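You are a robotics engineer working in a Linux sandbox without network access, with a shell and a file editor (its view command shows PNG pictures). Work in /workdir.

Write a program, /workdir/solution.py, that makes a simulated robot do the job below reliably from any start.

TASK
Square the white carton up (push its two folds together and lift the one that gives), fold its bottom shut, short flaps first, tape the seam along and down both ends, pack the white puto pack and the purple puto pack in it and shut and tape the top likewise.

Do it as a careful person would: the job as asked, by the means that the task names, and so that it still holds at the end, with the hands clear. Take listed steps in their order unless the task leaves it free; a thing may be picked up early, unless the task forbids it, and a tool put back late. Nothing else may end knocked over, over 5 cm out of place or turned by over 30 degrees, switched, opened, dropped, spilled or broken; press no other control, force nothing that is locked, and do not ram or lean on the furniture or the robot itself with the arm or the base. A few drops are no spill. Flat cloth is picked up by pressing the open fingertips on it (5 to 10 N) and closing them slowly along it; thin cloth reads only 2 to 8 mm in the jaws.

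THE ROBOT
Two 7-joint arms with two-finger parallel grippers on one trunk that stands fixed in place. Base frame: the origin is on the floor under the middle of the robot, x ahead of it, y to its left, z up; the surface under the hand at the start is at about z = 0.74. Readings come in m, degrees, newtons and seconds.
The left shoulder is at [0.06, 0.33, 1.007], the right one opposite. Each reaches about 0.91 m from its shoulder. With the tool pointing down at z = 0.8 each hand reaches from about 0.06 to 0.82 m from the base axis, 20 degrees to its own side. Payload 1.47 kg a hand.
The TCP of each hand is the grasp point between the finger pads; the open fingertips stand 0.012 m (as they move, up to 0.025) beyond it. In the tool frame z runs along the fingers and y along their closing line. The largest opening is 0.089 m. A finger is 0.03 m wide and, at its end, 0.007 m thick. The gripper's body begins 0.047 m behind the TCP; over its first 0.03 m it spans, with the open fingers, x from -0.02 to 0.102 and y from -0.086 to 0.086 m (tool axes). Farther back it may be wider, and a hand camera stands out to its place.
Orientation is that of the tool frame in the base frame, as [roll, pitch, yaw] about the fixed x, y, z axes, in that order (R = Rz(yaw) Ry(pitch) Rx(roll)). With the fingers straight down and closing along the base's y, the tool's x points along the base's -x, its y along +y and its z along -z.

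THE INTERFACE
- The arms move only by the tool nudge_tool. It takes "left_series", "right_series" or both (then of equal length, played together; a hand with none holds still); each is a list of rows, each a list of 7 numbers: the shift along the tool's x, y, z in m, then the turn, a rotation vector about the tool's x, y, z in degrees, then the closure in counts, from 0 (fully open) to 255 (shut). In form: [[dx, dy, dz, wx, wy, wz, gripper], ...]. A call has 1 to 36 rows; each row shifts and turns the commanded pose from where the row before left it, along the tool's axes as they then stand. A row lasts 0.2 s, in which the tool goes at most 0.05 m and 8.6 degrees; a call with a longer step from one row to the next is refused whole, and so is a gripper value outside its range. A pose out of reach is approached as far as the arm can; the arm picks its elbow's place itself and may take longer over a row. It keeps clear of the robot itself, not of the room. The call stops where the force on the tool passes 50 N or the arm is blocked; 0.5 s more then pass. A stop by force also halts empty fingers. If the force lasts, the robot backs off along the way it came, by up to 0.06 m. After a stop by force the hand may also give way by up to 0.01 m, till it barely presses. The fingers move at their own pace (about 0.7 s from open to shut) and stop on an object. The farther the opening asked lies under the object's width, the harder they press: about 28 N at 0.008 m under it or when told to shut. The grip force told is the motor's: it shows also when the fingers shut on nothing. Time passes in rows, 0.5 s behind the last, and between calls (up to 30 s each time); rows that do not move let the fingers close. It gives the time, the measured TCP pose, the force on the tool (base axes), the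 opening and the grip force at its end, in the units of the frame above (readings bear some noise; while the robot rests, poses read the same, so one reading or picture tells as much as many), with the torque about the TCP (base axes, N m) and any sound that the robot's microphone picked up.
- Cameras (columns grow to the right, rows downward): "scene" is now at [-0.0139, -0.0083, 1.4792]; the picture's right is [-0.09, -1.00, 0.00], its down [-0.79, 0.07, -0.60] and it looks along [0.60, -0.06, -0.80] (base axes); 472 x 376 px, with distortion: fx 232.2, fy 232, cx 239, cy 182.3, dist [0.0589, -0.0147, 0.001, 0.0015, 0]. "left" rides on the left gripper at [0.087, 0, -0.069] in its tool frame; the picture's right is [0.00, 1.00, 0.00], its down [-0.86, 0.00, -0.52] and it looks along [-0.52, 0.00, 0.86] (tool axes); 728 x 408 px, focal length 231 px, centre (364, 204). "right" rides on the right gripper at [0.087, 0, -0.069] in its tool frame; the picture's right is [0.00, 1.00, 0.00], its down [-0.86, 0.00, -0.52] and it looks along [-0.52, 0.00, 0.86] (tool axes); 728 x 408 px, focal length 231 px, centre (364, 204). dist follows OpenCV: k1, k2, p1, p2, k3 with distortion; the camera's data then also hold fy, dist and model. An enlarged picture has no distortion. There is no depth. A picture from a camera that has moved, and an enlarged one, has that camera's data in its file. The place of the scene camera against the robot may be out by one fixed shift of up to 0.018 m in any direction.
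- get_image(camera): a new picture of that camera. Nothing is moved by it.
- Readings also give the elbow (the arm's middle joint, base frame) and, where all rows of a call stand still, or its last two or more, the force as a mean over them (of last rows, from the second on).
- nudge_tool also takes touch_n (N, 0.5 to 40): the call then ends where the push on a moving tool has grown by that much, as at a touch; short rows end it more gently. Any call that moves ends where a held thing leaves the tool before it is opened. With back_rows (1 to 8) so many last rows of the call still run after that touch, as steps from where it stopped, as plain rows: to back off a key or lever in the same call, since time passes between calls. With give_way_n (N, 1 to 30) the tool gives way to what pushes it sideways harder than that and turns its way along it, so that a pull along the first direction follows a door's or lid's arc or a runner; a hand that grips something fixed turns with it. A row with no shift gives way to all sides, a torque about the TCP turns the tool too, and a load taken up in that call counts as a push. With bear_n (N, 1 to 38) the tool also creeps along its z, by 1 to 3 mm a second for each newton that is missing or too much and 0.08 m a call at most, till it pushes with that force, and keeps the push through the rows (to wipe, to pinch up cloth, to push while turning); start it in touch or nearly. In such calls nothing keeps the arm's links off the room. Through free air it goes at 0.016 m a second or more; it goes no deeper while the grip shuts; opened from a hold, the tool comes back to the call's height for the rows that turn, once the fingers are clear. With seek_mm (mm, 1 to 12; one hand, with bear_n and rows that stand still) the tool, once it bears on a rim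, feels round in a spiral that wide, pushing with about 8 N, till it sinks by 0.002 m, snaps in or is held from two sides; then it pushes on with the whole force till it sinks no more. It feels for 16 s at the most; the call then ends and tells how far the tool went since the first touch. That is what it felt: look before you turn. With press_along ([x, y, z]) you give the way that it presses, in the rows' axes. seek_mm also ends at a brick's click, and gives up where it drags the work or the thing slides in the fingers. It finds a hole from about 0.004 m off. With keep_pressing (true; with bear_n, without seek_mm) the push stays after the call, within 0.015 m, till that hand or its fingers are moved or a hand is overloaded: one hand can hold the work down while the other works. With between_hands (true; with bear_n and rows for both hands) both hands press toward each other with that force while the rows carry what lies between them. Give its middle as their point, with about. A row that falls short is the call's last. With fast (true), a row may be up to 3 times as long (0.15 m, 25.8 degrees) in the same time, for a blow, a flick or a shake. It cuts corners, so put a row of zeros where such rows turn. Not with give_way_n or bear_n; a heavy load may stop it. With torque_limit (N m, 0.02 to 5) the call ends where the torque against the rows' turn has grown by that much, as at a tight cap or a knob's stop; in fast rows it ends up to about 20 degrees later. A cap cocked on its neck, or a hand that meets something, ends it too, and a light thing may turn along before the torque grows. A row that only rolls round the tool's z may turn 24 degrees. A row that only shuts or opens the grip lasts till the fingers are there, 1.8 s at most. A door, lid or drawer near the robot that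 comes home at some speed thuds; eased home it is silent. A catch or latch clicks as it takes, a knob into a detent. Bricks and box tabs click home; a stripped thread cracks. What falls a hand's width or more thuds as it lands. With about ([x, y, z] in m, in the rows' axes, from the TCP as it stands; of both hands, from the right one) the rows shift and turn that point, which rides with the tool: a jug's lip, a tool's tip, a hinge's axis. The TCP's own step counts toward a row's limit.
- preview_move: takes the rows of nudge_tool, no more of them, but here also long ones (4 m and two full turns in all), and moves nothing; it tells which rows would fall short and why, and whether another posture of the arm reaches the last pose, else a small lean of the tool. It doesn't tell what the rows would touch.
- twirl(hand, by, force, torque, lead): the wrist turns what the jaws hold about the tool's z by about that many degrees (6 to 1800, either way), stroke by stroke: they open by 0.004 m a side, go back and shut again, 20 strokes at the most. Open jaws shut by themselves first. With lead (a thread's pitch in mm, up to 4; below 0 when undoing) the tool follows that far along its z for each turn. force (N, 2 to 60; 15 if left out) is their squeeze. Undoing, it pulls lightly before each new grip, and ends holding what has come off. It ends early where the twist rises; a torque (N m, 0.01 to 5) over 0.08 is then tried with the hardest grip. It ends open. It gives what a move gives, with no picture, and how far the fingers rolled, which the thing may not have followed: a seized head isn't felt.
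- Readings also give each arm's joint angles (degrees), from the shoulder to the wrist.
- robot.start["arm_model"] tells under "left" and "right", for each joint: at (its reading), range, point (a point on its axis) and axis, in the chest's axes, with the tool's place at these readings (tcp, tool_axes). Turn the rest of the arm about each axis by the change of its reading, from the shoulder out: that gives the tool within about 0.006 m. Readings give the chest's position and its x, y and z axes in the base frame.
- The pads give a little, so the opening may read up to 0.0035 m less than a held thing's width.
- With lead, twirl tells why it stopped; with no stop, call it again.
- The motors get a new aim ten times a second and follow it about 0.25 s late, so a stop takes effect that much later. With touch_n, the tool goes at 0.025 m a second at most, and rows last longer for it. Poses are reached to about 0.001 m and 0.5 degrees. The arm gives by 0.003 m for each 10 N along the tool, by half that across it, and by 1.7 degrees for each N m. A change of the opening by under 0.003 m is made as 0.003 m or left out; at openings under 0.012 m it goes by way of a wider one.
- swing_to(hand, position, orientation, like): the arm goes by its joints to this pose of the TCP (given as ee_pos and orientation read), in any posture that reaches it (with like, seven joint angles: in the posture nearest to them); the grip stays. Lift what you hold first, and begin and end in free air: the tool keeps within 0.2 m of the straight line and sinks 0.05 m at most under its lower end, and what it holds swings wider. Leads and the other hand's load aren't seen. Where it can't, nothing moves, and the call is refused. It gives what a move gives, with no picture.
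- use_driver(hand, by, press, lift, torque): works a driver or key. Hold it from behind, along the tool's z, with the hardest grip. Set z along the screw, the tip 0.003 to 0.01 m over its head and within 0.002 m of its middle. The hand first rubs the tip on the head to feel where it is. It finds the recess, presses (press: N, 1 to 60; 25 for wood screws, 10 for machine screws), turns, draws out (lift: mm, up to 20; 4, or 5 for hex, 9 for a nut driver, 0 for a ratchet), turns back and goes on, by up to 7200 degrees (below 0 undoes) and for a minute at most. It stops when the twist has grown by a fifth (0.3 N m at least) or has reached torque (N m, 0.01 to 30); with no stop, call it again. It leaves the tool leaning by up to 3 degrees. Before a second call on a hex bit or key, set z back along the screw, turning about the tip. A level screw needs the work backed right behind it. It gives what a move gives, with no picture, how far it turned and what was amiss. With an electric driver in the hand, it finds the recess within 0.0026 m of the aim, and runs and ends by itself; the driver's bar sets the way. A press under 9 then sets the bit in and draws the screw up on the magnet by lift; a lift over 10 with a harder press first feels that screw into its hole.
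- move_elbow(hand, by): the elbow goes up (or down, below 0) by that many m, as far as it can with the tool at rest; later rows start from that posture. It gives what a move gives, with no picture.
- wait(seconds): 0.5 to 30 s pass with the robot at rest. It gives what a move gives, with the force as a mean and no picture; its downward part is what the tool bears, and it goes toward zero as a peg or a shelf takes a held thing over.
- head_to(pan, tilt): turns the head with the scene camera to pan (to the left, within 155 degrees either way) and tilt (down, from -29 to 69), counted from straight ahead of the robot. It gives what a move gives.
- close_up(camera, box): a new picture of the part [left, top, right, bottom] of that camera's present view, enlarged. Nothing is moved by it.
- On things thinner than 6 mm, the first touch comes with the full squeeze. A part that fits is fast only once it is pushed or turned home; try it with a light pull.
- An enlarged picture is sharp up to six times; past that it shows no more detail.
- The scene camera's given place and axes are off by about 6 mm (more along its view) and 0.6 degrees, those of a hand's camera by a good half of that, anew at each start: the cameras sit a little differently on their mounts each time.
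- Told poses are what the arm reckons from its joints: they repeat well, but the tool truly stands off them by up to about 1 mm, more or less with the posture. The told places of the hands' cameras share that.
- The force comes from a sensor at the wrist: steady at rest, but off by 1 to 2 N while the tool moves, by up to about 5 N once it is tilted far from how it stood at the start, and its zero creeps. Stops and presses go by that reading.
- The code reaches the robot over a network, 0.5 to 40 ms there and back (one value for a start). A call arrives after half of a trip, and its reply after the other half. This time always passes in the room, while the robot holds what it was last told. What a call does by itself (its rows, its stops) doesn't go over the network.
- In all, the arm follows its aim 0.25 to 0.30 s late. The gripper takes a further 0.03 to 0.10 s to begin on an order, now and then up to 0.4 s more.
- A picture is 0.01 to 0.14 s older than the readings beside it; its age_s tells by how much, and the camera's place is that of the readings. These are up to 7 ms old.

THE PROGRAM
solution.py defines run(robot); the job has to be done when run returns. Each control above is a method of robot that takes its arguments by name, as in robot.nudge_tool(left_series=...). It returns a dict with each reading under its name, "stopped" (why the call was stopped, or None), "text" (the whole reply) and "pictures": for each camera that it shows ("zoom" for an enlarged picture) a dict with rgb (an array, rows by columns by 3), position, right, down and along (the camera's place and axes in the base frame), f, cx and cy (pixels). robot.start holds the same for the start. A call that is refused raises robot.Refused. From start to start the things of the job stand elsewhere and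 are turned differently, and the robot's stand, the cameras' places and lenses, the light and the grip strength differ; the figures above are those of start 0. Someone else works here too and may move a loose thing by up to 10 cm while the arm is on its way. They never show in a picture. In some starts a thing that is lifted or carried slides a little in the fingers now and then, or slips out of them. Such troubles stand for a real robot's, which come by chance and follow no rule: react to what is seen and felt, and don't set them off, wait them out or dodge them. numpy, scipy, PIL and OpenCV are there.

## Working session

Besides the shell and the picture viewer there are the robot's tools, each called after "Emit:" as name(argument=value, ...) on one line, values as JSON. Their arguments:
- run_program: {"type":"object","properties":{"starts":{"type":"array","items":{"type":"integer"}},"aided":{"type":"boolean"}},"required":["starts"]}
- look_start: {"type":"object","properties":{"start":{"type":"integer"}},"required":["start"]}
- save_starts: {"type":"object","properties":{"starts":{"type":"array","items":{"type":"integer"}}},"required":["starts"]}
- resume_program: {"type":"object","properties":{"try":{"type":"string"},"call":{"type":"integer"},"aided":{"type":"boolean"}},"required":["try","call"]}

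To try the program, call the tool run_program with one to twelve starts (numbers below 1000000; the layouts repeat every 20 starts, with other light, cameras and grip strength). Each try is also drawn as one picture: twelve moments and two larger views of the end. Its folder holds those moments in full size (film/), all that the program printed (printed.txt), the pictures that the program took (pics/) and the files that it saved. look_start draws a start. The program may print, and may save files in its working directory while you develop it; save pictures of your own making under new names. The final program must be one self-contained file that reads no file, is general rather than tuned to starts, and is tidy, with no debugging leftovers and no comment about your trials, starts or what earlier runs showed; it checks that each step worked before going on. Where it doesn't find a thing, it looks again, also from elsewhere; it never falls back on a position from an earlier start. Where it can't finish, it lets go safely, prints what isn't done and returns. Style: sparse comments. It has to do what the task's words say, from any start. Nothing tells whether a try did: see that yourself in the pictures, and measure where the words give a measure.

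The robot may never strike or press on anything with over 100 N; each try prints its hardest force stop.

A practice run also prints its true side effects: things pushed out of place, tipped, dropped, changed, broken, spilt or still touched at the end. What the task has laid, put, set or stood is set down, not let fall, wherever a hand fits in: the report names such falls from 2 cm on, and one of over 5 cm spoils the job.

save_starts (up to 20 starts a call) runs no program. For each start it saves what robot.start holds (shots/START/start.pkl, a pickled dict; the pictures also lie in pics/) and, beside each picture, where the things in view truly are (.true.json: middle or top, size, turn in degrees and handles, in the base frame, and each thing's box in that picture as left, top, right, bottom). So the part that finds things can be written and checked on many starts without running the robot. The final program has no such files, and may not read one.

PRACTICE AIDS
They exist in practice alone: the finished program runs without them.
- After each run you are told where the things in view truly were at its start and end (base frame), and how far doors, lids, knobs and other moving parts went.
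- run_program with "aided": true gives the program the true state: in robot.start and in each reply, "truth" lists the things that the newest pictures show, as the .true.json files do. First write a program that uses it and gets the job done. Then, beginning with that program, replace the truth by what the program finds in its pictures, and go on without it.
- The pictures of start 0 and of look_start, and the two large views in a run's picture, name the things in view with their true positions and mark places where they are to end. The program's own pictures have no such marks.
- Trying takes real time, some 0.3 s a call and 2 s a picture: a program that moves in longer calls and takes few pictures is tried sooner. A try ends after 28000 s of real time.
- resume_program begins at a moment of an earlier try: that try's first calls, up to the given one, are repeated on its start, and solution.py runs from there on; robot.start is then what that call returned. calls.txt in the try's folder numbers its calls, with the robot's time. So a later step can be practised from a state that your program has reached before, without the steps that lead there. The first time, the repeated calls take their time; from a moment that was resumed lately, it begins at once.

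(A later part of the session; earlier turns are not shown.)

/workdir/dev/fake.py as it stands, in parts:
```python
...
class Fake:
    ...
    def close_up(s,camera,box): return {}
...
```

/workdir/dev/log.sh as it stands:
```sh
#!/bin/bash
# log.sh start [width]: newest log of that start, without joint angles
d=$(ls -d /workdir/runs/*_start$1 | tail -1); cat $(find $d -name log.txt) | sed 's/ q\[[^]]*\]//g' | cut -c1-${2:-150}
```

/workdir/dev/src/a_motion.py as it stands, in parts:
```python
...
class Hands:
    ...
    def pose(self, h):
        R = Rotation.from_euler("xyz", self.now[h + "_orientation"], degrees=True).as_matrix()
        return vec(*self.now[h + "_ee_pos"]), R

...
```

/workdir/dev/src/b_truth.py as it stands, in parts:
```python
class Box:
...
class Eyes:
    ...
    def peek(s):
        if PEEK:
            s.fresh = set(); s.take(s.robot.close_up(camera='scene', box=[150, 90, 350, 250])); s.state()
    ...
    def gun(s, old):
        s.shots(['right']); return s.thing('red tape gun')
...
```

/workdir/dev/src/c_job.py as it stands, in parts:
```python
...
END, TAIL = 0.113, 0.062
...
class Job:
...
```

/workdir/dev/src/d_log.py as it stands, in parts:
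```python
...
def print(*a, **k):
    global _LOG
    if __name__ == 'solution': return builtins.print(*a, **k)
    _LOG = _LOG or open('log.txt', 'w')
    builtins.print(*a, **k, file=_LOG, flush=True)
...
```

```bash
cd /workdir/dev; cat src/c_job.py; cat src/d_log.py; cat exp.py; cat build.sh
```

```text
PACKS = ("white", "purple")
SPOT_Y, SPOT_YAW = -0.10, 11.0
ROLLER = vec(0.1415, -0.0505, 0.030)      # in the gun's frame: x to the nose, z off its plate
HANDLE = vec(-0.058, -0.017, 0.0294)
END, TAIL = 0.113, 0.062
TAPING_POSTURE, BRACING_POSTURE = (46, -54, -28, 140, -38, 48, -156), (-19, 80, 85, 75, -30, 90, -88)
FORWARD = frame(-Z, X)                    # tool down, its camera on the far side
TAKEN, HELD = turn(Y, -40) @ FORWARD, turn(Y, -46.5) @ FORWARD


def by_tip(point, R, *grip, tip=TIP):
    return (point - tip * R[:, 2], R, *grip)


def leaning(out, lean, x):
    """The tool pointing down with its body leaning towards out."""
    return frame(-cos(lean) * Z - sin(lean) * out, x)


class Job:
    def __init__(self, robot):
        self.hands = Hands(robot)
        self.eyes = Eyes(robot, self.hands)

    # ---- looking

    def watch_pose(self, h, at):
        out = SIDE[h] * Y
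        return vec(at[0], at[1], 1.08) + 0.26 * out, leaning(out, 15, out), 0

    def look(self, stance, hands=HANDS):
        at = self.box.centre
        self.hands.travel({h: [self.watch_pose(h, at)] for h in hands})
        self.box = self.eyes.carton(self.box, stance, hands)
        return self.box

    def survey(self):
        self.hands.shift({h: (1.12 - self.hands.aim[h][0][2]) * Z for h in HANDS})
        self.hands.travel({h: [self.watch_pose(h, (0.42, -0.08))] for h in HANDS})
        self.flat, self.packs, self.gun = self.eyes.survey()
        self.spot = vec(np.clip(self.flat[0][0] - 0.04, 0.40, 0.48), SPOT_Y, 0)
        self.bench = vec(self.spot[0], -0.12, TABLE)
        (x, y, _), yaw = self.gun
        self.stand = vec(np.clip(x, 0.49, 0.56), min(y, max(y - 0.07, -0.5)), TABLE), 5.0

    # ---- the packs

    def take_pack(self, name, height, offset=0.0):
        """Grips a pack with the TCP that high over its foot; returns the tool's axes."""
        hands = self.hands
        for _ in range(2):
            centre, yaw = self.packs[name]
            R = frame(-Z, heading(wrap(yaw - 20, 180) + 20))
            hands.travel({"left": [(centre + 0.2 * Z, R, 0), (centre + height * Z, R)]})
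            self.packs[name] = self.eyes.pack(name, self.packs[name])
        centre, yaw = self.packs[name]
        R = frame(-Z, heading(wrap(yaw - 20, 180) + 20))
        grasp = centre + height * Z - offset * R[:, 0]
        hands.go("left", (grasp + 0.05 * Z, R), (grasp, R))
        hands.close("left", 125)
        if abs(hands.gap("left") - 0.055) > 0.005:
            raise Trouble(f"missed the {name} pack")
        return R

    def clear_packs(self):
        hands, free = self.hands, self.bench[1] + 0.6
        for name in sorted(PACKS, key=lambda n: -self.packs[n][0][1]):
            R = self.take_pack(name, 0.031)
            to = vec(self.spot[0] - 0.03, free, TABLE)
            hands.go("left", (hands.aim["left"][0] + 0.07 * Z, R), (to + 0.101 * Z, FORWARD), (to + 0.037 * Z, FORWARD))
            hands.go("left", (to + 0.027 * Z, FORWARD), touch=2, step=0.003)
            hands.close("left", 0)
            hands.shift({"left": 0.14 * Z})
            self.packs[name] = (to, 0.0)
            free -= 0.14

    # ---- squaring

    def slide_flat(self):
        """Drags the flat carton under two fingertips until it lies square in front of the robot."""
        hands, (centre, yaw) = self.hands, self.flat
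        swivel = wrap(-90 - yaw)

        def at(h, s, z):
            line = heading(yaw + np.clip(swivel / 2, -25, 25) + swivel * np.clip(1.4 * s - 0.4, 0, 1))
            middle = centre + (self.bench - centre) * min(1, 1.6 * s) - 0.0005 * abs(swivel) * sin(180 * s) * X
            return by_tip(middle - SIDE[h] * 0.11 * line + z * Z, leaning(-SIDE[h] * line, 8, np.cross(Z, line)), 255)

        stages = np.linspace(0, 1, 13)
        hands.travel({h: [at(h, 0, 0.15)] + [at(h, s, 0.01) for s in stages[::2]] for h in HANDS})
        hands.move({h: [at(h, 0, 0.018)] for h in HANDS})
        height = {}
        for h in HANDS:
            if not hands.go(h, at(h, 0, 0.002), touch=2.5, step=0.002):
                raise Trouble("the flat carton isn't under the fingers")
            height[h] = hands.aim[h][0][2] - at(h, 0, 0)[0][2] - 0.002
        hands.move({h: [at(h, 0, height[h])] for h in HANDS})
        hands.move({h: [at(h, s, height[h]) for s in stages] for h in HANDS}, step=0.012, twist=3)
        hands.move({h: [at(h, 1, 0.12)] for h in HANDS})
        self.flat = self.eyes.flat((self.bench, -90.0))

    def square(self):
        hands = self.hands
        centre, yaw = self.flat
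        u = heading(yaw)
        v = np.cross(Z, u)

        def finger(h, point, lean):
            return by_tip(point, leaning(-SIDE[h] * u, lean, v), 255)

        lean = {"left": 8, "right": 10}
        beside = {h: centre - SIDE[h] * 0.203 * u for h in HANDS}
        hands.travel({h: [finger(h, beside[h] + z * Z, lean[h]) for z in (0.12, 0)] for h in HANDS})
        hands.move({h: [finger(h, beside[h] + 0.008 * Z, lean[h])] for h in HANDS})
        for h in HANDS:
            hands.shift({h: -0.014 * Z}, touch=3, step=0.002)
        hands.shift({"left": 0.012 * u + 0.0003 * Z, "right": 0.0055 * Z}, step=0.004)
        if not hands.shift({"right": -0.03 * u}, touch=4, step=0.002):
            raise Trouble("the flat carton isn't between the fingers")
        (stop, Rl), (start, Rr) = hands.aim["left"], hands.aim["right"]
        toe = stop + TIP * Rl[:, 2]

        def fold(angle, press):
            return start + 0.15 * ((cos(angle) - cos(2)) * u + (sin(angle) - sin(2)) * Z) - press * (cos(angle) * u + sin(angle) * Z), Rr

        hands.go("right", fold(2, 0.004), fold(7, 0.006), fold(8, 0.011), step=0.003)
        self.eyes.peek()
        arc = ((15, 0.010, 8), (25, 0.007, 8), (40, 0.004, 8), (55, 0.003, 18), (70, 0.002, 27), (82, 0.002, 35), (92, 0.003, 41))
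        hands.move({"right": [fold(a, press) for a, press, _ in arc],
                    "left": [finger("left", toe + 0.008 * (sin(tilt) - sin(8)) * Z, tilt) for *_, tilt in arc]}, step=0.008, twist=3)
        self.eyes.peek()
        press = 0.003
        while hands.force("right")[2] < 7:
            press += 0.001
            if press > 0.012:
                raise Trouble("the carton's fold slipped off the finger")
            hands.go("right", fold(92, press))
        hands.shift({"left": -0.04 * u + 0.02 * Z}, step=0.01)
        self.eyes.peek()
        hands.shift({"left": -0.14 * u + 0.16 * Z})
        for a in (100, 110, 120):
            hands.go("right", fold(a - 4, press), fold(a, press), step=0.008)
            self.eyes.peek()
        hands.go("right", *[fold(a, press) for a in (125, 130, 135, 140, 145)], step=0.002, touch=5)
        self.eyes.peek()
        hands.wait(8)
        hands.go("right", *[fold(a, -0.002) for a in (130, 120, 110, 100, 90, 80)], step=0.008)
        hands.shift({"right": 0.03 * u + 0.08 * Z})
        self.box = Box(centre - 0.075 * u, yaw + 90, "lying")

    # ---- turning over

    def tip_over(self, stance):
        """Squeezes the carton by its ends, turns its near side up and sets it down on the work spot."""
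        hands, box = self.hands, self.box
        middle = box.centre + (box.height + 0.008) * Z - (0.015 if stance == "upright" else 0) * box.far
        aim = turn(box.left, -33) @ -Z

        def pinch(h, half, up=0.0):
            out = SIDE[h] * box.left
            R = frame(cos(42) * aim - sin(42) * out, out)
            return middle + half * out + up * Z - R @ vec(-0.014, 0, 0.0238), R, 110

        after = Box(self.spot, 3.0 if stance == "lying" else SPOT_YAW, stance)
        lifted = max(box.height, after.height) + 0.055

        def carried(pose, s, height):
            R = turn(Z, (after.yaw - box.yaw) * s) @ turn(box.left, 90 * s)
            centre = box.centre + s * (after.centre - box.centre) + height * Z
            return centre + R @ (pose[0] - box.centre - box.height * Z), R @ pose[1]

        stages = np.linspace(0, 1, 16)
        hands.travel({h: [pinch(h, 0.2, 0.2), pinch(h, 0.16, 0.04), pinch(h, 0.125)]
                      + [carried(pinch(h, 0.11), s, lifted) for s in stages[::3]] for h in HANDS})
        hands.move({h: [pinch(h, 0.16, 0.04), pinch(h, 0.13)] for h in HANDS})
        if not hands.move({h: [pinch(h, 0.10)] for h in HANDS}, touch=3, step=0.003):
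            raise Trouble("the carton isn't between the hands")
        hands.shift({h: -0.0035 * SIDE[h] * box.left for h in HANDS})
        held = dict(hands.aim)
        hands.move({h: [carried(held[h], s, lifted) for s in stages] + [carried(held[h], 1, after.height + 0.008)]
                    for h in HANDS}, step=0.02, twist=6.1)
        hands.move({h: [carried(held[h], 1, after.height - 0.006)] for h in HANDS}, touch=2, step=0.002)
        hands.shift({h: 0.012 * SIDE[h] * after.left for h in HANDS}, step=0.004)
        hands.shift({h: 0.04 * SIDE[h] * after.left + 0.14 * Z for h in HANDS})
        self.box = after

    # ---- flaps

    def fold_short(self):
        hands, box = self.hands, self.box

        def finger(h, angle, clear=0.0, reach=0.048):
            out = SIDE[h] * box.left
            R = leaning(out, 15, out)
            normal, along = cos(angle) * out + sin(angle) * Z, cos(angle) * Z - sin(angle) * out
            hinge = box.top + 0.1115 * out - 0.003 * Z
            return by_tip(hinge + reach * along + normal * (0.0015 + clear + 0.016 * abs(R[:, 0] @ normal)), R, 255)

        hands.travel({h: [finger(h, 0, 0.03, 0.11), finger(h, 120)] for h in HANDS})
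        hands.move({h: [finger(h, 0, 0.025)] for h in HANDS})
        hands.move({h: [finger(h, a) for a in range(0, 121, 10)] for h in HANDS}, step=0.008)
        hands.wait(8)
        hands.move({h: [finger(h, a) for a in (105, 90, 75, 60)] for h in HANDS}, step=0.01)
        hands.shift({h: 0.1 * Z + 0.03 * SIDE[h] * box.left for h in HANDS})

    def on_edge(self, out, angle, press, lean, aside=0.0):
        """The shut fingertips bearing on a long flap's free edge."""
        box = self.box
        R = leaning(out, lean, -box.far)
        edge = box.top + 0.0765 * out + 0.0755 * (cos(angle) * Z - sin(angle) * out)
        return by_tip(edge + aside * out + press * R[:, 2], R, 255)

    def fold_near(self):
        hands, box = self.hands, self.box
        R = leaning(box.far, 10, box.far)
        hold = lambda z, aside=0.0: by_tip(box.top + 0.028 * box.far + aside * box.left + z * Z, R, 0, tip=0.0123)
        edge = lambda angle, press: self.on_edge(-box.far, angle, press, 25)
        hands.travel({"left": [hold(0.12, 0.2), hold(0.055), hold(0)], "right": [edge(0, -0.05), edge(88, 0)]})
        hands.move({"left": [hold(0.055, 0.08), hold(0.05)], "right": [edge(0, -0.03), edge(0, -0.012)]})
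        hands.go("left", hold(-0.011), step=0.01)
        hands.go("right", edge(0, 0.003), step=0.004)
        hands.go("right", *[edge(a, 0.003) for a in range(5, 31, 5)], step=0.004)
        self.eyes.peek()
        hands.go("left", hold(0.055), hold(0.06, 0.1), hold(0.12, 0.24))
        hands.go("right", *[edge(a, 0.003) for a in (36, 42, 50, 60, 70, 80)], step=0.007)
        self.eyes.peek()
        hands.wait(4)
        hands.go("right", *[edge(a, -0.002) for a in (70, 55, 40)], step=0.012)
        hands.shift({"right": 0.09 * Z})

    def fold_far(self):
        hands, box = self.hands, self.box
        edge = lambda angle, press: self.on_edge(box.far, angle, press, 3, 0.004)
        hands.travel({"right": [edge(0, -0.05), edge(88, 0)]})
        hands.go("right", edge(0, -0.012))
        hands.go("right", edge(0, 0.003), step=0.004)
        hands.go("right", *[edge(a, 0.003) for a in range(5, 86, 8)], step=0.006)
        self.eyes.peek()
        hands.wait(4)
        hands.go("right", *[edge(a, -0.002) for a in (70, 55, 40)], step=0.012)
        hands.shift({"right": 0.09 * Z})

    # ---- taping

    def gun_pose(self, tool, up=0.0, place=None):
        centre, yaw = place or self.gun
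        return centre + turn(Z, yaw) @ HANDLE + up * Z, turn(Z, yaw) @ tool

    def carry_pose(self):
        return vec(self.spot[0], SPOT_Y - 0.17, 1.17), HELD

    def grip_gun(self, tool, *onward):
        hands = self.hands
        hands.travel({"right": [(*self.gun_pose(tool, 0.2), 130), self.gun_pose(tool), *onward]})
        self.gun = self.eyes.gun(self.gun)
        hands.go("right", self.gun_pose(tool, 0.06))
        hands.go("right", self.gun_pose(tool), step=0.015)
        hands.close("right", 255)
        if abs(hands.gap("right") - 0.021) > 0.005:
            raise Trouble("missed the tape gun's handle")

    def leave_gun(self):
        hands = self.hands
        hands.close("right", 130)
        hands.shift({"right": -0.05 * hands.aim["right"][1][:, 2] + 0.01 * Z}, step=0.015)
        hands.shift({"right": 0.2 * Z})

    def slide_gun(self, place):
        """Slides the gun over the table by its handle. Returns where it lay."""
        if np.linalg.norm(place[0] - self.gun[0]) < 0.015 and abs(wrap(place[1] - self.gun[1])) < 8:
            return self.gun
        self.grip_gun(FORWARD, self.gun_pose(FORWARD, 0, place))
        self.hands.go("right", self.gun_pose(FORWARD, 0.001, place), step=0.012, twist=3)
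        self.leave_gun()
        lay, self.gun = self.gun, place
        return lay

    def take_gun(self):
        self.grip_gun(TAKEN, self.gun_pose(TAKEN, 0.3), self.carry_pose())
        self.hands.go("right", self.gun_pose(TAKEN, 0.3), self.carry_pose())
        self.carrying = self.hands.joints("right")

    def put_gun(self):
        hands, self.gun = self.hands, self.stand
        hands.swing("right", *self.carry_pose(), self.carrying)
        hands.go("right", self.gun_pose(TAKEN, 0.3), self.gun_pose(HELD, 0.06), self.gun_pose(HELD, 0.012))
        hands.go("right", self.gun_pose(HELD, -0.004), touch=3, step=0.002)
        self.leave_gun()

    def roller_at(self, along, up, tilt):
        """The roller's middle over the seam; the handle tilts from upright towards the left."""
        box = self.box
        G = frame(-box.far, -sin(tilt) * box.left - cos(tilt) * Z)
        return box.face + along * box.left + up * Z - G @ (ROLLER - HANDLE), G @ HELD

    def find_wall(self, along, up, tilt):
        """Brings the roller up to an end wall; returns where along the seam it touched."""
        if not self.hands.go("right", self.roller_at(along, up, tilt), touch=2, step=0.002):
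            raise Trouble("the roller found no end wall")
        return (self.hands.aim["right"][0] - self.roller_at(0, 0, tilt)[0]) @ self.box.left

    def tape_first_end(self):
        hands, box, gun = self.hands, self.box, self.roller_at
        R = leaning(box.left, 11, box.left)
        hold = lambda z: by_tip(box.face + 0.03 * box.left + z * Z, R, 82, tip=0.021)
        hands.travel({"left": [hold(0.12), hold(0)]})
        hands.go("left", hold(0.06))
        hands.go("left", hold(0), step=0.01)
        hands.bear("left", -Z, 13, 0.4)
        self.eyes.peek()
        start = gun(-END - 0.035, 0.06, -2)
        hands.swing("right", *start, hands.arms["right"].solve(np.radians(TAPING_POSTURE), *start, 0 * Z))
        hands.go("right", gun(-END - 0.027, -TAIL, -2))
        wall = self.find_wall(-END + 0.003, -TAIL, -2)
        hands.go("right", gun(wall + 0.007, -TAIL, -2), step=0.004)
        hands.go("right", gun(wall + 0.007, -0.008, -2), step=0.005)
        for a, z in ((0.005, 0), (0.007, 0.008), (0.012, 0.013), (0.024, 0.013)):
            hands.go("right", gun(wall + a, z, -2), step=0.004)
        hands.go("right", gun(-0.055, 0.012, -2), step=0.006)
        self.eyes.peek()
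        hands.shift({"left": 0.07 * Z + 0.03 * box.left})

    def tape_second_end(self):
        hands, box, gun = self.hands, self.box, self.roller_at
        out = heading(np.interp(box.centre[0], (0.40, 0.48), (40, 54)))
        R = leaning(out, 54, -out)
        hold = lambda z: by_tip(box.face + 0.04 * box.far + 0.01 * box.left + (z + 0.013) * Z, R, 255)
        aside = hold(0.07)[0] + 0.05 * box.far + 0.08 * box.left, R, 255
        ready = vec(aside[0][0] + 0.03, 0.2, 1.1), R, 255
        arm = hands.arms["left"]
        q = arm.solve(np.radians(BRACING_POSTURE), *hold(0)[:2], Y + 0.2 * Z)
        hands.go("left", (ready[0] - 0.05 * X, hands.aim["left"][1], 255))
        hands.swing("left", *ready[:2], arm.follow(q, [aside, ready])[0])
        for along, up, tilt in ((-0.01, 0.0115, 14), (0.04, 0.011, 32), (0.1, 0.009, 50)):
            hands.go("right", gun(along, up, tilt), step=0.012, twist=5)
        hands.go("left", aside, hold(0.03), hold(0.008))
        hands.go("left", hold(-0.008), touch=2.5, step=0.002)
        hands.bear("left", -Z, 13, 0.6)
        for a, z in ((0, 0.009), (0.008, 0.009), (0.014, 0.005), (0.016, -0.004)):
            hands.go("right", gun(END + a, z, 50), step=0.004)
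        wall = self.find_wall(END - 0.003, -0.004, 50)
        for z in (-0.004, -0.02, -0.04, -TAIL):
            hands.go("right", gun(wall - 0.004, z, 50), step=0.005)
        self.eyes.peek()
        for t, d in ((42, 0.004), (37, 0.003), (32, 0.002), (28, 0.001)):
            hands.go("right", gun(wall - d, -TAIL, t), twist=3)
        hands.go("right", gun(END + 0.035, -TAIL, 32), step=0.006)
        self.eyes.peek()
        hands.go("left", hold(0.03), aside, ready)
        hands.go("right", gun(END + 0.04, 0.06, 32), gun(0, 0.06, 10), gun(-END - 0.035, 0.06, -2))

    def shut(self, stance):
        self.look(stance)
        self.fold_short()
        self.look(stance)
        self.fold_near()
        self.look(stance)
        self.fold_far()
        self.look(stance)
        self.take_gun()
        self.tape_first_end()
        self.tape_second_end()
        self.put_gun()
        self.look(stance)

    def pack(self, name, side):
        hands, box = self.hands, self.box
        R = self.take_pack(name, 0.057, 0.012)
        hands.go("left", (hands.aim["left"][0] + 0.2 * Z, R))
        out = side * box.far
        R = leaning(-out, 18, -box.left)
        edge = box.centre + 0.006 * Z + 0.015 * out + 0.012 * box.left
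        low = edge + 0.028 * (cos(18) * out + sin(18) * Z) - 0.057 * R[:, 2]
        hands.travel({"left": [(low + 0.2 * Z - 0.008 * out, R), (low, R)]})
        hands.go("left", (low + 0.1 * Z - 0.008 * out, R), (low + 0.008 * Z, R), step=0.015)
        hands.go("left", (low - 0.001 * Z, R), touch=6, step=0.002)
        self.eyes.peek()
        hands.close("left", closure(0.064))
        hands.go("left", (low + 0.1 * Z - 0.012 * out, R), (low + 0.2 * Z - 0.012 * out, R), step=0.015)


import inspect
np.set_printoptions(precision=3, suppress=True, linewidth=200)
PEEK = False
import builtins, traceback
_LOG = None
def print(*a, **k):
    global _LOG
    if __name__ == 'solution': return builtins.print(*a, **k)
    _LOG = _LOG or open('log.txt', 'w')
    builtins.print(*a, **k, file=_LOG, flush=True)
def guarded(fn):
    def run(robot):
        try: fn(robot)
        except Exception as e:
            print(traceback.format_exc()); builtins.print('FAILED', repr(e)[:200], [f'{f.name}:{f.lineno}' for f in traceback.extract_tb(e.__traceback__)][-5:])
    return run
def _where():
    f = [x for x in inspect.stack(0) if x.frame.f_locals.get('self').__class__.__name__ == 'Job']
    return f"{f[0].function}:{f[0].lineno}" if f else ''
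def _logged(fn):
    def w(self, *a, **k):
        hs = [a[0]] if isinstance(a[0], str) else list(a[0])
        try:
            return fn(self, *a, **k)
        finally:
            n = self.now; o = f"{n['time']:.0f} {_where()} {'SW' if fn.__name__ == 'swing' else ''}"
            for h in hs:
                p = self.pose(h)[0]; e = (p - self.aim[h][0]) * 1000
                o += f" {h[0]}{p} F{self.force(h)}" + (f" e{e.round(0)}" if np.linalg.norm(e) > 2 else '')
                if fn.__name__ == 'swing' or k.get('step') == 0.04: o += f" q{np.degrees(self.joints(h)).round(0)}"
            extra = [l for l in n.get('text', '').split('\n') if not l.startswith(('time', 'left_', 'right_', 'chest', 'head', 'stopped', 'truth')) and 'joints allow' not in l and l.strip()]
            if extra: o += ' !! ' + ' | '.join(extra)[:400]
            print(' '.join(o.replace('. ', ' ').replace('.]', ']').replace('[ ', '[').split()), (n['stopped'] or '').replace('the force on the tool changed by as much as was asked', 'touch').replace('stopped in ', '').split(';')[0][:90], n.get('sound') or '')
    return w
Hands.move = _logged(Hands.move); Hands.swing = _logged(Hands.swing)
_init = Hands.__init__
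def _hands(self, robot):
    if 'arm_model' not in robot.start: robot.start['arm_model'] = ARM_MODEL
    _init(self, robot)
    for h in HANDS:
        if self.now[h + '_grip_force'] > 5: self.grip[h] = 255 if self.gap(h) < 0.04 else 125
Hands.__init__ = _hands
ARM_MODEL = {"left": {"at": [40.29, -7.44, -11.89, 121.38, -1.65, 65.94, -150.81], "range": [[-175.0, 175.0], [-116.0, 118.0], [-175.0, 175.0], [-3.0, 181.0], [-175.0, 175.0], [-95.0, 178.0], [-175.0, 175.0]], "point": [[0.06, 0.33, 0.0], [0.06, 0.33, 0.0], [0.031, 0.3545, 0.2905], [0.0769, 0.3299, 0.2972], [0.3786, 0.164, 0.2281], [0.3786, 0.164, 0.2281], [0.4449, 0.1269, 0.1311]], "axis": [[0.0, 0.0, -1.0], [0.6466, 0.7628, 0.0], [0.0988, -0.0838, -0.9916], [0.477, 0.8785, -0.0267], [-0.7971, 0.4452, 0.4081], [0.4874, 0.8732, -0.0004], [0.0006, 0.0001, 1.0]], "slides": [False, False, False, False, False, False, False], "tcp": [0.4448, 0.1269, -0.0187], "tool_axes": [[-1.0, -0.0004, 0.0006], [-0.0004, 1.0, -0.0001], [-0.0006, -0.0001, -1.0]]}, "right": {"at": [81.35, -31.15, -48.09, 121.83, -23.01, 80.95, -138.48], "range": [[-175.0, 175.0], [-116.0, 118.0], [-175.0, 175.0], [-3.0, 181.0], [-175.0, 175.0], [-95.0, 178.0], [-175.0, 175.0]], "point": [[0.06, -0.33, 0.0], [0.06, -0.33, 0.0], [0.0372, -0.4798, 0.2508], [0.0804, -0.456, 0.2689], [0.362, -0.2469, 0.2853], [0.362, -0.2469, 0.2853], [0.4189, -0.1966, 0.1883]], "axis": [[0.0, 0.0, 1.0], [-0.9886, 0.1504, 0.0], [-0.0778, -0.5114, 0.8558], [-0.5646, 0.7301, 0.3849], [0.7391, 0.6548, -0.1578], [-0.6633, 0.7484, -0.0012], [0.0004, -0.0012, -1.0]], "slides": [False, False, False, False, False, False, False], "tcp": [0.419, -0.1968, 0.0385], "tool_axes": [[-1.0, -0.0004, -0.0004], [-0.0004, 1.0, -0.0012], [0.0004, -0.0012, -1.0]]}}


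@guarded
def run(robot):
    global PEEK
    PEEK = True
    j=Job(robot)
    j.survey(); home=j.slide_gun(j.stand); j.clear_packs(); j.slide_flat(); j.square(); j.look('lying'); j.tip_over('inverted'); j.shut('inverted')
    j.tip_over('lying'); j.look('lying'); j.tip_over('upright'); j.look('upright'); j.pack('white',1); j.look('upright'); j.pack('purple',-1); j.shut('upright'); j.slide_gun(home)
#!/bin/bash
# build.sh eyes-part : solution.py for practice = motion + eyes + job + log + dev/exp.py
cd /workdir; cat dev/src/a_motion.py dev/src/${1:-b_truth}.py dev/src/c_job.py dev/src/d_log.py dev/exp.py > solution.py; python3 -m py_compile solution.py
```

```bash
cd /workdir; ls; ls tries 2>/dev/null | tail -20; cat dev/lg.py; cat dev/tail.py; cat dev/mont.py; cat dev/cam.py; cat dev/l2.sh
```

```text
__pycache__
dev
pics
runs
shots
solution.py
start0
import sys,glob,re
# lg.py START PATTERN [n]: compact log lines
d=sorted(glob.glob(f'/workdir/runs/*_start{sys.argv[1]}'))[-1]
L=[re.sub(r' q\[[^]]*\]','',l.rstrip()) for l in open(d+'/log.txt')]
out=[];keep=False
for l in L:
    if re.match(r'\d+ ',l): keep=bool(re.search(sys.argv[2],l))
    if l.startswith(('Traceback','  File','During')) : keep=False
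    if keep and l.strip():
        l=re.sub(r'\b0\.(\d)',r'.\1',l).replace('heard: ','').replace('tape_','').replace('_end','').replace(' (right hand)','').replace(' (left hand)','').replace(' lw=90 rw=90','')
        l=re.sub(r'stops so far[^|]*','',l)
        if l.startswith('    ') and out: out[-1]+=' <'+l.strip()+'>'
        else: out.append(l[:int(sys.argv[4]) if len(sys.argv)>4 else 150].rstrip())
print('\n'.join(out[-int(sys.argv[3]) if len(sys.argv)>3 else 0:]))
import cv2,numpy as np,glob,sys
d=sorted(glob.glob('/workdir/runs/*'))[-1]
zs=sorted(glob.glob(d+'/pics/*_zoom.png')); ims=[cv2.resize(cv2.imread(f),(350,275),interpolation=cv2.INTER_AREA) for f in zs]
f=sorted(glob.glob(d+'/pics/*_left.png'))[-1]
im=cv2.imread(f)[110:290,250:479].astype(float); ims.append(cv2.resize((255*(im/255)**0.6).astype(np.uint8),(350,275),interpolation=cv2.INTER_CUBIC))
while len(ims)%4: ims.append(ims[0]*0)
cv2.imwrite('/workdir/dev/m.png',np.vstack([np.hstack(ims[i:i+4]) for i in range(0,len(ims),4)]))
import sys,cv2,numpy as np,glob,os
def mont(files,out,cols=2,w=None):
    ims=[]
    for f in files:
        im=cv2.imread(f)
        if w: im=cv2.resize(im,(w,int(im.shape[0]*w/im.shape[1])),interpolation=cv2.INTER_AREA if w<im.shape[1] else cv2.INTER_CUBIC)
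        cv2.putText(im,os.path.basename(f)[:-4],(3,14),0,0.5,(0,255,255),1); ims.append(im)
    H=max(i.shape[0] for i in ims);W=max(i.shape[1] for i in ims)
    rows=(len(ims)+cols-1)//cols
    M=np.zeros((rows*H,cols*W,3),np.uint8)
    for k,i in enumerate(ims): M[k//cols*H:k//cols*H+i.shape[0],k%cols*W:k%cols*W+i.shape[1]]=i
    cv2.imwrite(out,M)
if __name__=='__main__':
    mont(sys.argv[3:],'/workdir/dev/m.png',int(sys.argv[1]),int(sys.argv[2]))
import json,numpy as np,cv2
np.set_printoptions(precision=4,suppress=True,linewidth=160)
def load(f):
    c=json.load(open(f[:-4]+'.json')); c={k:(np.array(v) if isinstance(v,list) else v) for k,v in c.items()}
    c['rgb']=cv2.imread(f)[...,::-1].copy(); return c
def ray(c,u,v):
    x,y=(u-c['cx'])/c['f'],(v-c['cy'])/c.get('fy',c['f'])
    if 'dist' in c:
        x,y=cv2.undistortPoints(np.array([[[x,y]]],float),np.eye(3),c['dist'])[0,0]
    d=c['along']+x*c['right']+y*c['down']; return d/np.linalg.norm(d)
def onz(c,u,v,z):
    d=ray(c,u,v); return c['position']+d*(z-c['position'][2])/d[2]
def tri(obs):
    A=np.zeros((3,3));b=np.zeros(3)
    for c,u,v in obs:
        d=ray(c,u,v);P=np.eye(3)-np.outer(d,d);A+=P;b+=P@c['position']
    return np.linalg.solve(A,b)
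def proj(c,P):
    P=np.asarray(P,float)-c['position']; x=P@c['right']/(P@c['along']); y=P@c['down']/(P@c['along'])
    if 'dist' in c:
        k1,k2,p1,p2,k3=c['dist']; r2=x*x+y*y; k=1+k1*r2+k2*r2*r2
        x,y=x*k+2*p1*x*y+p2*(r2+2*x*x),y*k+p1*(r2+2*y*y)+2*p2*x*y
    return np.stack([c['cx']+c['f']*x,c['cy']+c.get('fy',c['f'])*y],-1)
#!/bin/bash
/workdir/dev/log.sh ${1:-6} 170 | grep -v '^ *[~^]*$' | sed 's/bb=.*\[0/[0/' | tr '\n' '@' | sed 's/@\([-0-9.]* *[-0-9.]*\)@ *T/ <\1>/g' | tr '@' '\n'
```

```bash
cd /workdir; ls runs | tail -12; python3 dev/lg.py 6 'tape_' 60 170; echo; python3 dev/lg.py 14 'tape_' 60 170; sed -n 150,185p runs/049_start6/calls.txt | cut -c1-120
```

```text
041_start14
041_start6
042_start6
043_start6
044_start6
045_start6
046_start6
047_start6
048_start6
049_start14
049_start3
049_start6
242 first:619 l[.473 -.072 1.057] F[-.1 -.5 -.3]
243 first:620 l[.472 -.071 .999] F[.4 -.2 .2]
245 first:621 l[.473 -.071 .943] F[.1 -.2 6.7] e[1 -0 5]
246 first:622 l[.473 -.071 .942] F[-.2 0 7.6] e[1 -0 7]
246 first:622 l[.473 -.071 .94 ] F[.5 0 8.2] e[1 -0 7]
247 first:622 l[.473 -.071 .939] F[-.8 .9 10.1] e[1 -0 8]
248 first:622 l[.473 -.071 .939] F[-.9 1.4 12 ] e[1 -0 9] <T bb=90 fb=90 lb=90 rb=90 bt=2 [.405, -.12, .865] -78.0 90>
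252 first:625 SW r[.518 -.289 1.175] F[-.3 -.3 -4.7]
254 first:626 r[.518 -.28 1.054] F[-.4 -.4 -4.8]
258 first:628 r[.513 -.26 1.054] F[.4 -4.2 -4.8] e[1 -3 1]
260 first:629 r[.513 -.26 1.108] F[.4 -4.1 -5 ] e[1 -3 1] !! rip, rip
262 first:631 r[.513 -.261 1.117] F[0 -3.1 -4 ] e[1 -2 1]
263 first:631 r[.512 -.258 1.124] F[-.2 -1.2 -4.6]
264 first:631 r[.511 -.253 1.129] F[.3 -1.3 -3.4]
265 first:631 r[.508 -.241 1.129] F[-.4 -.6 -2.1]
267 first:632 r[.499 -.199 1.129] F[-.4 -.6 -2.3] e[-0 -1 2] <T bb=89 fb=89 lb=90 rb=90 bt=2 [.405, -.119, .865] -78.0 90>
268 first:634 l[.466 -.041 1.008] F[.3 .1 .1] e[0 0 8] !! snap, rip
271 second:645 l[.541 .201 1.108] F[.6 0 -.5] !! rip
276 second:646 SW l[.59 .2 1.1 ] F[.5 .1 -.9]
278 second:648 r[.478 -.099 1.133] F[-.4 -.7 .6] !! rip
280 second:648 r[.455 .011 1.116] F[-.2 -.8 2.9] !! rip
283 second:648 r[.431 .121 1.079] F[-.3 -.9 1.6] !! rip, rip
286 second:649 l[.528 -.07 .953] F[.2 0 -.8]
288 second:650 l[.528 -.07 .944] F[.4 .1 .3] row 7: touch
289 second:651 l[.528 -.07 .944] F[-1.1 2.4 10 ] e[0 0 7]
290 second:651 l[.528 -.07 .944] F[.1 2.6 12.7] e[0 0 9]
291 second:653 r[.428 .134 1.08 ] F[-.3 .3 -2.6]
292 second:653 r[.426 .142 1.078] F[-.3 .2 -5.1] e[-1 -0 -2]
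293 second:653 r[.426 .148 1.074] F[-.3 .1 -5.1]
294 second:653 r[.425 .151 1.066] F[-.8 1.6 -4.9]
296 second:656 r[.427 .146 1.067] F[-.6 1.3 -5.4]
298 second:656 r[.425 .149 1.059] F[-1.2 6.9 7.3] e[-2 3 8]
299 second:656 r[.424 .148 1.044] F[-2.2 8.2 13 ] e[-2 3 13]
300 second:656 r[.426 .148 1.021] F[-.8 7.3 13.4] e[-1 3 13] <T bb=89 fb=89 lb=90 rb=90 [.412, -.154, .865] -77.0 90>
302 second:659 r[.429 .128 1.04 ] F[-.7 7.7 15.5] e[-2 5 14]
303 second:659 r[.432 .116 1.054] F[-1.8 11 20.4]

258 first:619 l[.398 -.067 1.057] F[-.1 -.1 -.2]
259 first:620 l[.397 -.066 .997] F[-.2 -.4 -.2]
261 first:621 l[.398 -.068 .943] F[.1 -1.6 7.8] e[1 -2 5]
262 first:622 l[.399 -.067 .94 ] F[-.5 -.2 8 ] e[2 -1 4]
262 first:622 l[.398 -.067 .939] F[0 -.8 8.5] e[1 -1 5]
263 first:622 l[.399 -.067 .938] F[-1.3 .7 11.2] e[2 -1 7]
264 first:622 l[.399 -.067 .938] F[-.6 .3 11.7] e[1 -1 7] <T bb=90 fb=90 lb=90 rb=90 bt=2 [.329, -.114, .865] -79.0 90>
268 first:625 SW r[.44 -.284 1.175] F[.2 .2 -3.1]
269 first:626 r[.438 -.277 1.053] F[-.5 0 -2.6]
273 first:628 r[.435 -.256 1.054] F[1.3 -5 -2.7] e[1 -3 1]
276 first:629 r[.435 -.255 1.106] F[1 -4.4 -3.5] e[1 -2 -2] !! rip, rip
277 first:631 r[.434 -.257 1.115] F[.4 -3 -2.7]
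278 first:631 r[.434 -.254 1.123] F[-.2 -1.3 -2.4]
279 first:631 r[.433 -.248 1.13 ] F[-.2 -.3 -2.1]
280 first:631 r[.431 -.237 1.129] F[-.3 .1 -1.7]
282 first:632 r[.422 -.193 1.129] F[-.6 .2 -2.2] <T bb=89 fb=89 lb=90 rb=90 bt=2 [.329, -.114, .865] -79.0 90>
283 first:634 l[.393 -.037 1.008] F[-.2 0 -.6] e[2 -1 7] !! snap, rip
286 second:645 l[.47 .2 1.107] F[-.2 .1 -.3]
291 second:646 SW l[.519 .2 1.101] F[-.2 -.5 -.2]
293 second:648 r[.402 -.095 1.135] F[0 -1 4.4] e[-1 -1 5] !! rip
296 second:648 r[.381 .014 1.12 ] F[-.7 -.3 4.3] e[-1 -1 5] !! rip
298 second:648 r[.358 .127 1.085] F[-.5 -.4 2.4] e[-1 -1 5] !! rip, rip
301 second:649 l[.456 -.069 .952] F[-.1 -.1 -.1]
303 second:650 l[.456 -.069 .945] F[-.2 -.2 .8] row 6: touch
304 second:651 l[.456 -.069 .945] F[-1.5 2.8 11.5] e[0 0 7]
305 second:651 l[.456 -.068 .945] F[-1.8 3.4 13.4] e[0 0 8]
306 second:653 r[.356 .141 1.086] F[-.5 .5 -1.6] e[-2 0 6]
307 second:653 r[.354 .149 1.086] F[-.5 -.1 -1.9] e[-2 0 6]
308 second:653 r[.354 .154 1.081] F[-.9 .3 -2.7] e[-1 -0 5]
309 second:653 r[.353 .156 1.072] F[-.7 0 -2.5] e[-2 0 5]
312 second:656 r[.356 .149 1.067] F[-.8 2 -2.3]
313 second:656 r[.354 .151 1.058] F[-2 6.2 12.1] e[-2 2 7] !! rip
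314 second:656 r[.354 .151 1.041] F[-3.2 6.9 16.1] e[-2 2 10]
316 second:656 r[.352 .152 1.036] F[-2.4 9.5 17.4] !! right hand out of reach, approached as far as the arm can: row 3 (row 3: the arm would meet the other arm; short by
150 261.6 s nudge_tool
151 262.7 s nudge_tool
152 263.7 s nudge_tool
153 264.8 s nudge_tool
154 267.0 s nudge_tool
155 267.0 s close_up
156 268.1 s nudge_tool
157 270.7 s nudge_tool
158 275.5 s swing_to
159 277.9 s nudge_tool
160 280.4 s nudge_tool
161 282.9 s nudge_tool
162 286.1 s nudge_tool
163 288.0 s nudge_tool
164 289.1 s nudge_tool
165 289.9 s nudge_tool
166 291.2 s nudge_tool
167 292.2 s nudge_tool
168 293.1 s nudge_tool
169 294.3 s nudge_tool
170 295.4 s nudge_tool
171 296.2 s nudge_tool
172 297.5 s nudge_tool
173 298.9 s nudge_tool
174 300.4 s nudge_tool
175 300.5 s close_up
176 301.8 s nudge_tool
177 302.8 s nudge_tool
```

View /workdir/start0/pics/000_scene.png

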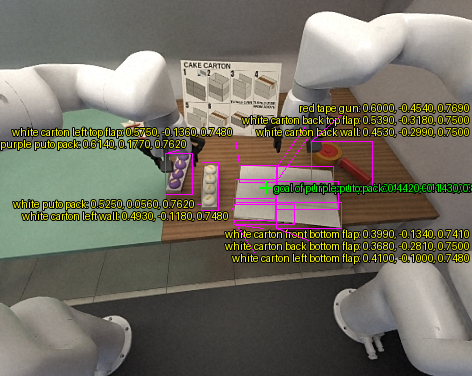

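```bash
cd /workdir; for r in 041 042; do echo == $r; grep -n "tape\|find_wall" runs/${r}_start6/log.txt | sed 's/ q\[[^]]*\]//; s/\b0\./\./g' | cut -c1-130 | head -34; done; grep -n "find_wall" runs/049_start6/log.txt | cut -c1-150
```

```text
== 041
98:232 tape:577 l[.481 -.078 1.056] F[-.1 .2 -.5]  
99:233 tape:578 l[.482 -.077 .999] F[-.7 -.6 .2]  
100:236 tape:579 l[.482 -.078 .941] F[.1 0 6.7] e[0 -1 4]  
101:240 tape:581 SW r[.482 -.3 1.176] F[-.4 0 -4.6]  
102:241 tape:582 r[.481 -.291 1.056] F[-.4 0 -4.7]  
103:244 tape:584 r[.482 -.276 1.056] F[-.1 -1.7 -4.7] row 10 (right hand): touch 
104:246 tape:587 r[.482 -.274 1.115] F[-.5 -2.9 -4.4]  
105:249 tape:588 r[.482 -.207 1.13 ] F[-.2 -.5 .4] e[-0 -0 3]  
107:250 tape:590 l[.482 -.048 1.011] F[0 0 -.2]  
108:254 tape:591 l[.349 .451 1.095] F[.2 -.1 -.5]  
109:256 tape:592 l[.201 .681 1.1 ] F[.6 .3 .1]  
110:258 tape:594 r[.482 -.099 1.132] F[-.1 -.4 -1.6]  
111:261 tape:594 r[.482 .019 1.111] F[0 -.2 -1.7]  
112:264 tape:594 r[.483 .135 1.069] F[-.1 .1 -3 ]  
114:266 tape:596 r[.481 .161 1.061] F[-.3 1.2 6 ] e[-1 -1 5]  
115:268 tape:597 r[.482 .151 1.055] F[-.5 1.7 7.4] e[-0 -1 6]  
116:271 tape:598 r[.483 .144 1 ] F[.9 1.5 7.6] e[1 -1 5]  
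118:273 tape:600 r[.482 .052 1.053] F[.1 -1.7 4 ] e[0 0 3]  
119:275 tape:601 r[.482 .092 1.049] F[0 -1.7 2.4]  
120:279 tape:602 r[.482 -.299 1.175] F[-.4 .1 -4.8]  
222:494 tape:577 l[.478 -.073 .983] F[-.1 0 -.2]  
223:495 tape:578 l[.477 -.072 .924] F[.1 .2 .4]  
224:497 tape:579 l[.479 -.073 .868] F[.2 .6 8.2] e[1 -1 6]  
225:500 tape:581 SW r[.478 -.296 1.101] F[-1 -.4 -5.9]  
226:502 tape:582 r[.478 -.288 .982] F[-.6 -.3 -5.6]  
227:505 tape:584 r[.479 -.269 .983] F[-.5 -.8 -5.7] row 12 (right hand): touch 
228:507 tape:587 r[.479 -.267 1.041] F[-.5 -3.2 -4.7]  
229:510 tape:588 r[.48 -.208 1.053] F[.6 -9 -4.1] e[2 -6 1]  
231:511 tape:590 l[.478 -.048 .925] F[.1 0 -.2] row 3 (left hand): the held thing left the tool 
240:    self.tape()
242:  File "solution.py", line 590, in tape
== 042
1:232 tape2:693 l[.479 -.079 1.056] F[-.2 0 -.2] !! left joints allow a turn about the tool's z of: [340.0, -40.0]  
2:234 tape2:694 l[.482 -.077 .998] F[-.2 -.1 .1] !! left joints allow a turn about the tool's z of: [340.0, -40.0]  
3:236 tape2:695 l[.482 -.079 .94 ] F[.3 -.3 6.9] e[1 -1 5] !! left joints allow a turn about the tool's z of: [340.0, -40.0]  
4:240 tape2:697 SW r[.482 -.3 1.175] F[-.2 -.1 -5.2]  
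5:241 tape2:698 r[.482 -.292 1.056] F[-.5 -.3 -4.4] !! right joints allow a turn about the tool's z of: [360.0, -50.0]  
6:244 tape2:699 r[.481 -.275 1.056] F[-.5 -.5 -4.8] !! right joints allow a turn about the tool's z of: [360.0, -50.0] row 11 (rig
7:245 tape2:702 r[.481 -.274 1.068] F[-.4 -3 -5.2] e[-0 -2 -2] !! right joints allow a turn about the tool's z of: [360.0, -50.0] 
10:247 tape2:702 r[.482 -.271 1.082] F[-.3 -3.9 -4.7] e[0 -2 -2] !! right joints allow a turn about the tool's z of: [360.0, -50.0
13:249 tape2:702 r[.482 -.269 1.096] F[-.4 -5.2 -4.6] e[1 -3 -2] !! right joints allow a turn about the tool's z of: [360.0, -50.0
16:250 tape2:702 r[.482 -.272 1.109] F[-.3 -3.3 -5.3] e[1 -3 -2] !! right joints allow a turn about the tool's z of: [360.0, -50.0
19:251 tape2:703 r[.482 -.273 1.109] F[-.8 -2.1 -4.8] !! right joints allow a turn about the tool's z of: [360.0, -50.0]  
20:252 tape2:705 r[.483 -.274 1.121] F[-.2 -.1 -4.8] !! right joints allow a turn about the tool's z of: [360.0, -50.0]  
21:253 tape2:705 r[.482 -.272 1.129] F[-.3 0 -4.7] !! right joints allow a turn about the tool's z of: [360.0, -50.0]  
22:254 tape2:705 r[.482 -.264 1.137] F[-.3 -.1 -4.9] !! right joints allow a turn about the tool's z of: [360.0, -50.0]  
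23:256 tape2:705 r[.482 -.251 1.137] F[-.3 -.2 -4.8] !! right joints allow a turn about the tool's z of: [360.0, -50.0]  
24:257 tape2:705 r[.482 -.234 1.129] F[-.3 -.6 -.6] !! right joints allow a turn about the tool's z of: [360.0, -50.0] | heard: ri
25:258 tape2:706 r[.482 -.209 1.129] F[-.4 -.8 1.8] e[0 -1 2] !! right joints allow a turn about the tool's z of: [360.0, -50.0]  
27:260 tape2:708 l[.482 -.048 1.011] F[.1 .2 0 ] !! left joints allow a turn about the tool's z of: [340.0, -40.0]  
28:263 tape2:709 l[.348 .451 1.092] F[.6 0 -.5] !! left joints allow a turn about the tool's z of: [330.0, -190.0] | heard: rip  
29:265 tape2:710 l[.2 .681 1.1 ] F[.7 0 -.5] !! left joints allow a turn about the tool's z of: [270.0, -150.0]  
30:267 tape2:712 r[.481 -.101 1.131] F[-.3 -.7 -.1] !! right joints allow a turn about the tool's z of: [360.0, -50.0] | heard: ri
31:270 tape2:712 r[.482 .019 1.11 ] F[-.5 -.3 -1 ] !! right joints allow a turn about the tool's z of: [290.0, -50.0] | heard: rip
32:273 tape2:712 r[.482 .135 1.068] F[-.6 .3 -2.3] !! right joints allow a turn about the tool's z of: [320.0, -40.0] | heard: rip
34:274 tape2:714 r[.482 .148 1.069] F[-.3 .5 -4.8] !! right joints allow a turn about the tool's z of: [320.0, -30.0]  
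35:275 tape2:714 r[.483 .155 1.067] F[-.3 .1 -5.2] !! right joints allow a turn about the tool's z of: [320.0, -30.0]  
36:277 tape2:714 r[.483 .159 1.064] F[-.3 .3 -5.2] !! right joints allow a turn about the tool's z of: [320.0, -30.0]  
37:278 tape2:714 r[.482 .161 1.057] F[-.4 .4 -5 ] !! right joints allow a turn about the tool's z of: [320.0, -30.0]  
38:280 tape2:715 r[.482 .151 1.05 ] F[-.3 .5 -5.2] !! right joints allow a turn about the tool's z of: [320.0, -40.0]  
39:282 tape2:716 r[.481 .144 .994] F[-.1 .5 -5 ] !! right joints allow a turn about the tool's z of: [310.0, -40.0] | heard: rip  
41:285 tape2:718 r[.482 .052 1.05 ] F[-.2 .2 -4.7] !! right joints allow a turn about the tool's z of: [280.0, -60.0]  
42:287 tape2:719 r[.481 .093 1.047] F[-.4 .2 -4.8] !! right joints allow a turn about the tool's z of: [290.0, -60.0]  
44:291 tape2:721 r[.481 -.3 1.174] F[-.5 .1 -4.6] !! right joints allow a turn about the tool's z of: [360.0, -40.0] | heard: snap
127:257 find_wall:611 r[0.515 -0.264 1.054] F[-0.3 -0.4 -4.9] row 11 (right hand): touch 
150:295 find_wall:611 r[0.425 0.149 1.065] F[-0.4 0.6 -5 ] !! heard: rip row 3 (right hand): touch 
```

```bash
cd /workdir; grep -n "box\|T bb" runs/049_start6/log.txt | tail -4; cat > dev/exp.py <<'E'


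@guarded
def run(robot):
    global PEEK
    PEEK = True
    j=Job(robot); H=j.hands
    j.box=Box((.480,-.103),12,'inverted'); gun=j.roller_at
    def where(t):
        p=H.pose('right')[0]-gun(0,0,t)[0]; print('     at', round(p@j.box.left-END,4), round(p[2],4))
    def go(a,z,t=50,**k):
        H.go('right',gun(END+a,z,t),**k); where(t)
    where(50)
    go(.016,.009,step=.004); go(.024,0,step=.004); go(.024,-.03,step=.006); go(.024,-.058,step=.006)
    for a in (.016,.013,.010,.007,.004):
        go(a,-.058,step=.002)
    j.eyes.peek()
    for z in (-.062,-.068): go(.004,z,step=.002)
    j.eyes.peek()
    for t,a in ((42,.006),(37,.008),(32,.010),(28,.011)):
        go(a,-.068,t,twist=3)
    go(.035,-.068,32,step=.006)
    j.eyes.peek()
    H.go('right',gun(END+.04,.06,32),gun(0,.06,10),gun(-END-.035,.06,-2))
    robot.close_up(camera='scene', box=[205,145,275,200])
E
dev/build.sh
```

```text
110:     box [ 0.479 -0.104  0.865] 12.0
124:     T bb=90 fb=90 lb=90 rb=90 bt=2 lw=90 rw=90 [0.405, -0.12, 0.865] -78.0 90
135:     T bb=89 fb=89 lb=90 rb=90 bt=2 lw=90 rw=90 [0.405, -0.119, 0.865] -78.0 90
155:     T bb=89 fb=89 lb=90 rb=90 lw=90 rw=90 [0.412, -0.154, 0.865] -77.0 90
```

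Emit:
resume_program(try="049_start6", call=167, aided=true)

```text
start 6: the program ran to its end; ended at 316 s after 21 calls; force stops 0; side effects: cake carton back bottom is still touched; tape gun is still touched; picture: runs/050_start6/film.png
truly, at the start (base frame, m): white carton middle [0.516, -0.015, 0.741], turned -90.0 degrees; white puto pack middle [0.546, 0.17, 0.762], turned -2.0 degrees; white carton inside top [0.471, -0.015, 0.818], turned -90.0 degrees; purple puto pack middle [0.616, 0.321, 0.762], turned -161.0 degrees; white carton back bottom flap middle [0.428, -0.165, 0.75], turned to 0.0 degrees (shut 90.0, open 0.0); white carton back wall middle [0.516, -0.165, 0.75], turned to 178.0 degrees (shut 90.0, open 0.0); white carton front bottom flap middle [0.428, -0.015, 0.741], turned to 0.0 degrees (shut 90.0, open 0.0); white carton back top flap middle [0.604, -0.165, 0.75], turned to 0.0 degrees (shut 90.0, open 0.0); white carton left bottom flap middle [0.431, 0.02, 0.748], turned to 0.0 degrees (shut 90.0, open 0.0); white carton left wall middle [0.516, 0.02, 0.748], turned to 2.0 degrees (shut 90.0, open 0.0); white carton front top flap middle [0.604, -0.015, 0.741], turned to 0.0 degrees (shut 90.0, open 0.0); white carton left top flap middle [0.601, 0.02, 0.748], turned to 0.0 degrees (shut 90.0, open 0.0); red tape gun middle [0.54, -0.416, 0.769], turned 10.0 degrees
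truly, at the end (base frame, m): white carton middle [0.405, -0.123, 0.865], turned -78.0 degrees; white puto pack middle [0.447, 0.34, 0.762], turned 0.0 degrees; white carton inside top [0.48, -0.107, 0.91], turned -78.0 degrees; purple puto pack middle [0.447, 0.48, 0.762], turned -180.0 degrees; white carton back bottom flap middle [0.518, -0.098, 0.916], turned to 88.8 degrees (shut 90.0, open 0.0); white carton left bottom flap middle [0.464, -0.035, 0.912], turned to 89.6 degrees (shut 90.0, open 0.0); white carton back wall middle [0.555, -0.09, 0.865], turned to 90.0 degrees (shut 90.0, open 0.0); red tape gun middle [0.52, -0.303, 1.117], turned 95.0 degrees; white carton front bottom flap middle [0.442, -0.115, 0.916], turned to 88.6 degrees (shut 90.0, open 0.0); white carton right bottom flap middle [0.496, -0.178, 0.912], turned to 89.6 degrees (shut 90.0, open 0.0); white carton left wall middle [0.456, 0.002, 0.865], turned to 90.0 degrees (shut 90.0, open 0.0); white carton right wall middle [0.504, -0.216, 0.865], turned to 90.0 degrees (shut 90.0, open 0.0); white carton back top flap middle [0.554, -0.09, 0.777], turned to 1.5 degrees (shut 90.0, open 0.0); white carton left top flap middle [0.456, 0.002, 0.781], turned to -0.0 degrees (shut 90.0, open 0.0); white carton front top flap middle [0.405, -0.123, 0.778], turned to 0.2 degrees (shut 90.0, open 0.0); carton leaflet middle [0.885, -0.09, 0.873], turned -90.0 degrees
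truly, parts that move: white carton back bottom flap turns from 90 (shut) to 0 (open) degrees: 0 at the start, -0.1 to 90.3 on the way, 88.8 at the end; white carton back wall turns from 90 (shut) to 0 (open) degrees: 178 at the start, 45.3 to 178 on the way, 90 at the end; white carton front bottom flap turns from 90 (shut) to 0 (open) degrees: 0 at the start, 0 to 90.3 on the way, 88.6 at the end; white carton back top flap turns from 90 (shut) to 0 (open) degrees: 0 at the start, -0.1 to 2.3 on the way, 1.5 at the end; white carton left bottom flap turns from 90 (shut) to 0 (open) degrees: 0 at the start, 0 to 117 on the way, 89.6 at the end; white carton left wall turns from 90 (shut) to 0 (open) degrees: 2 at the start, 2 to 134.7 on the way, 90 at the end; white carton front top flap turns from 90 (shut) to 0 (open) degrees: 0 at the start, -0.8 to 0.9 on the way, 0.2 at the end; white carton left top flap turns from 90 (shut) to 0 (open) degrees: 0 at the start, 0 to 0 on the way, -0 at the end
```

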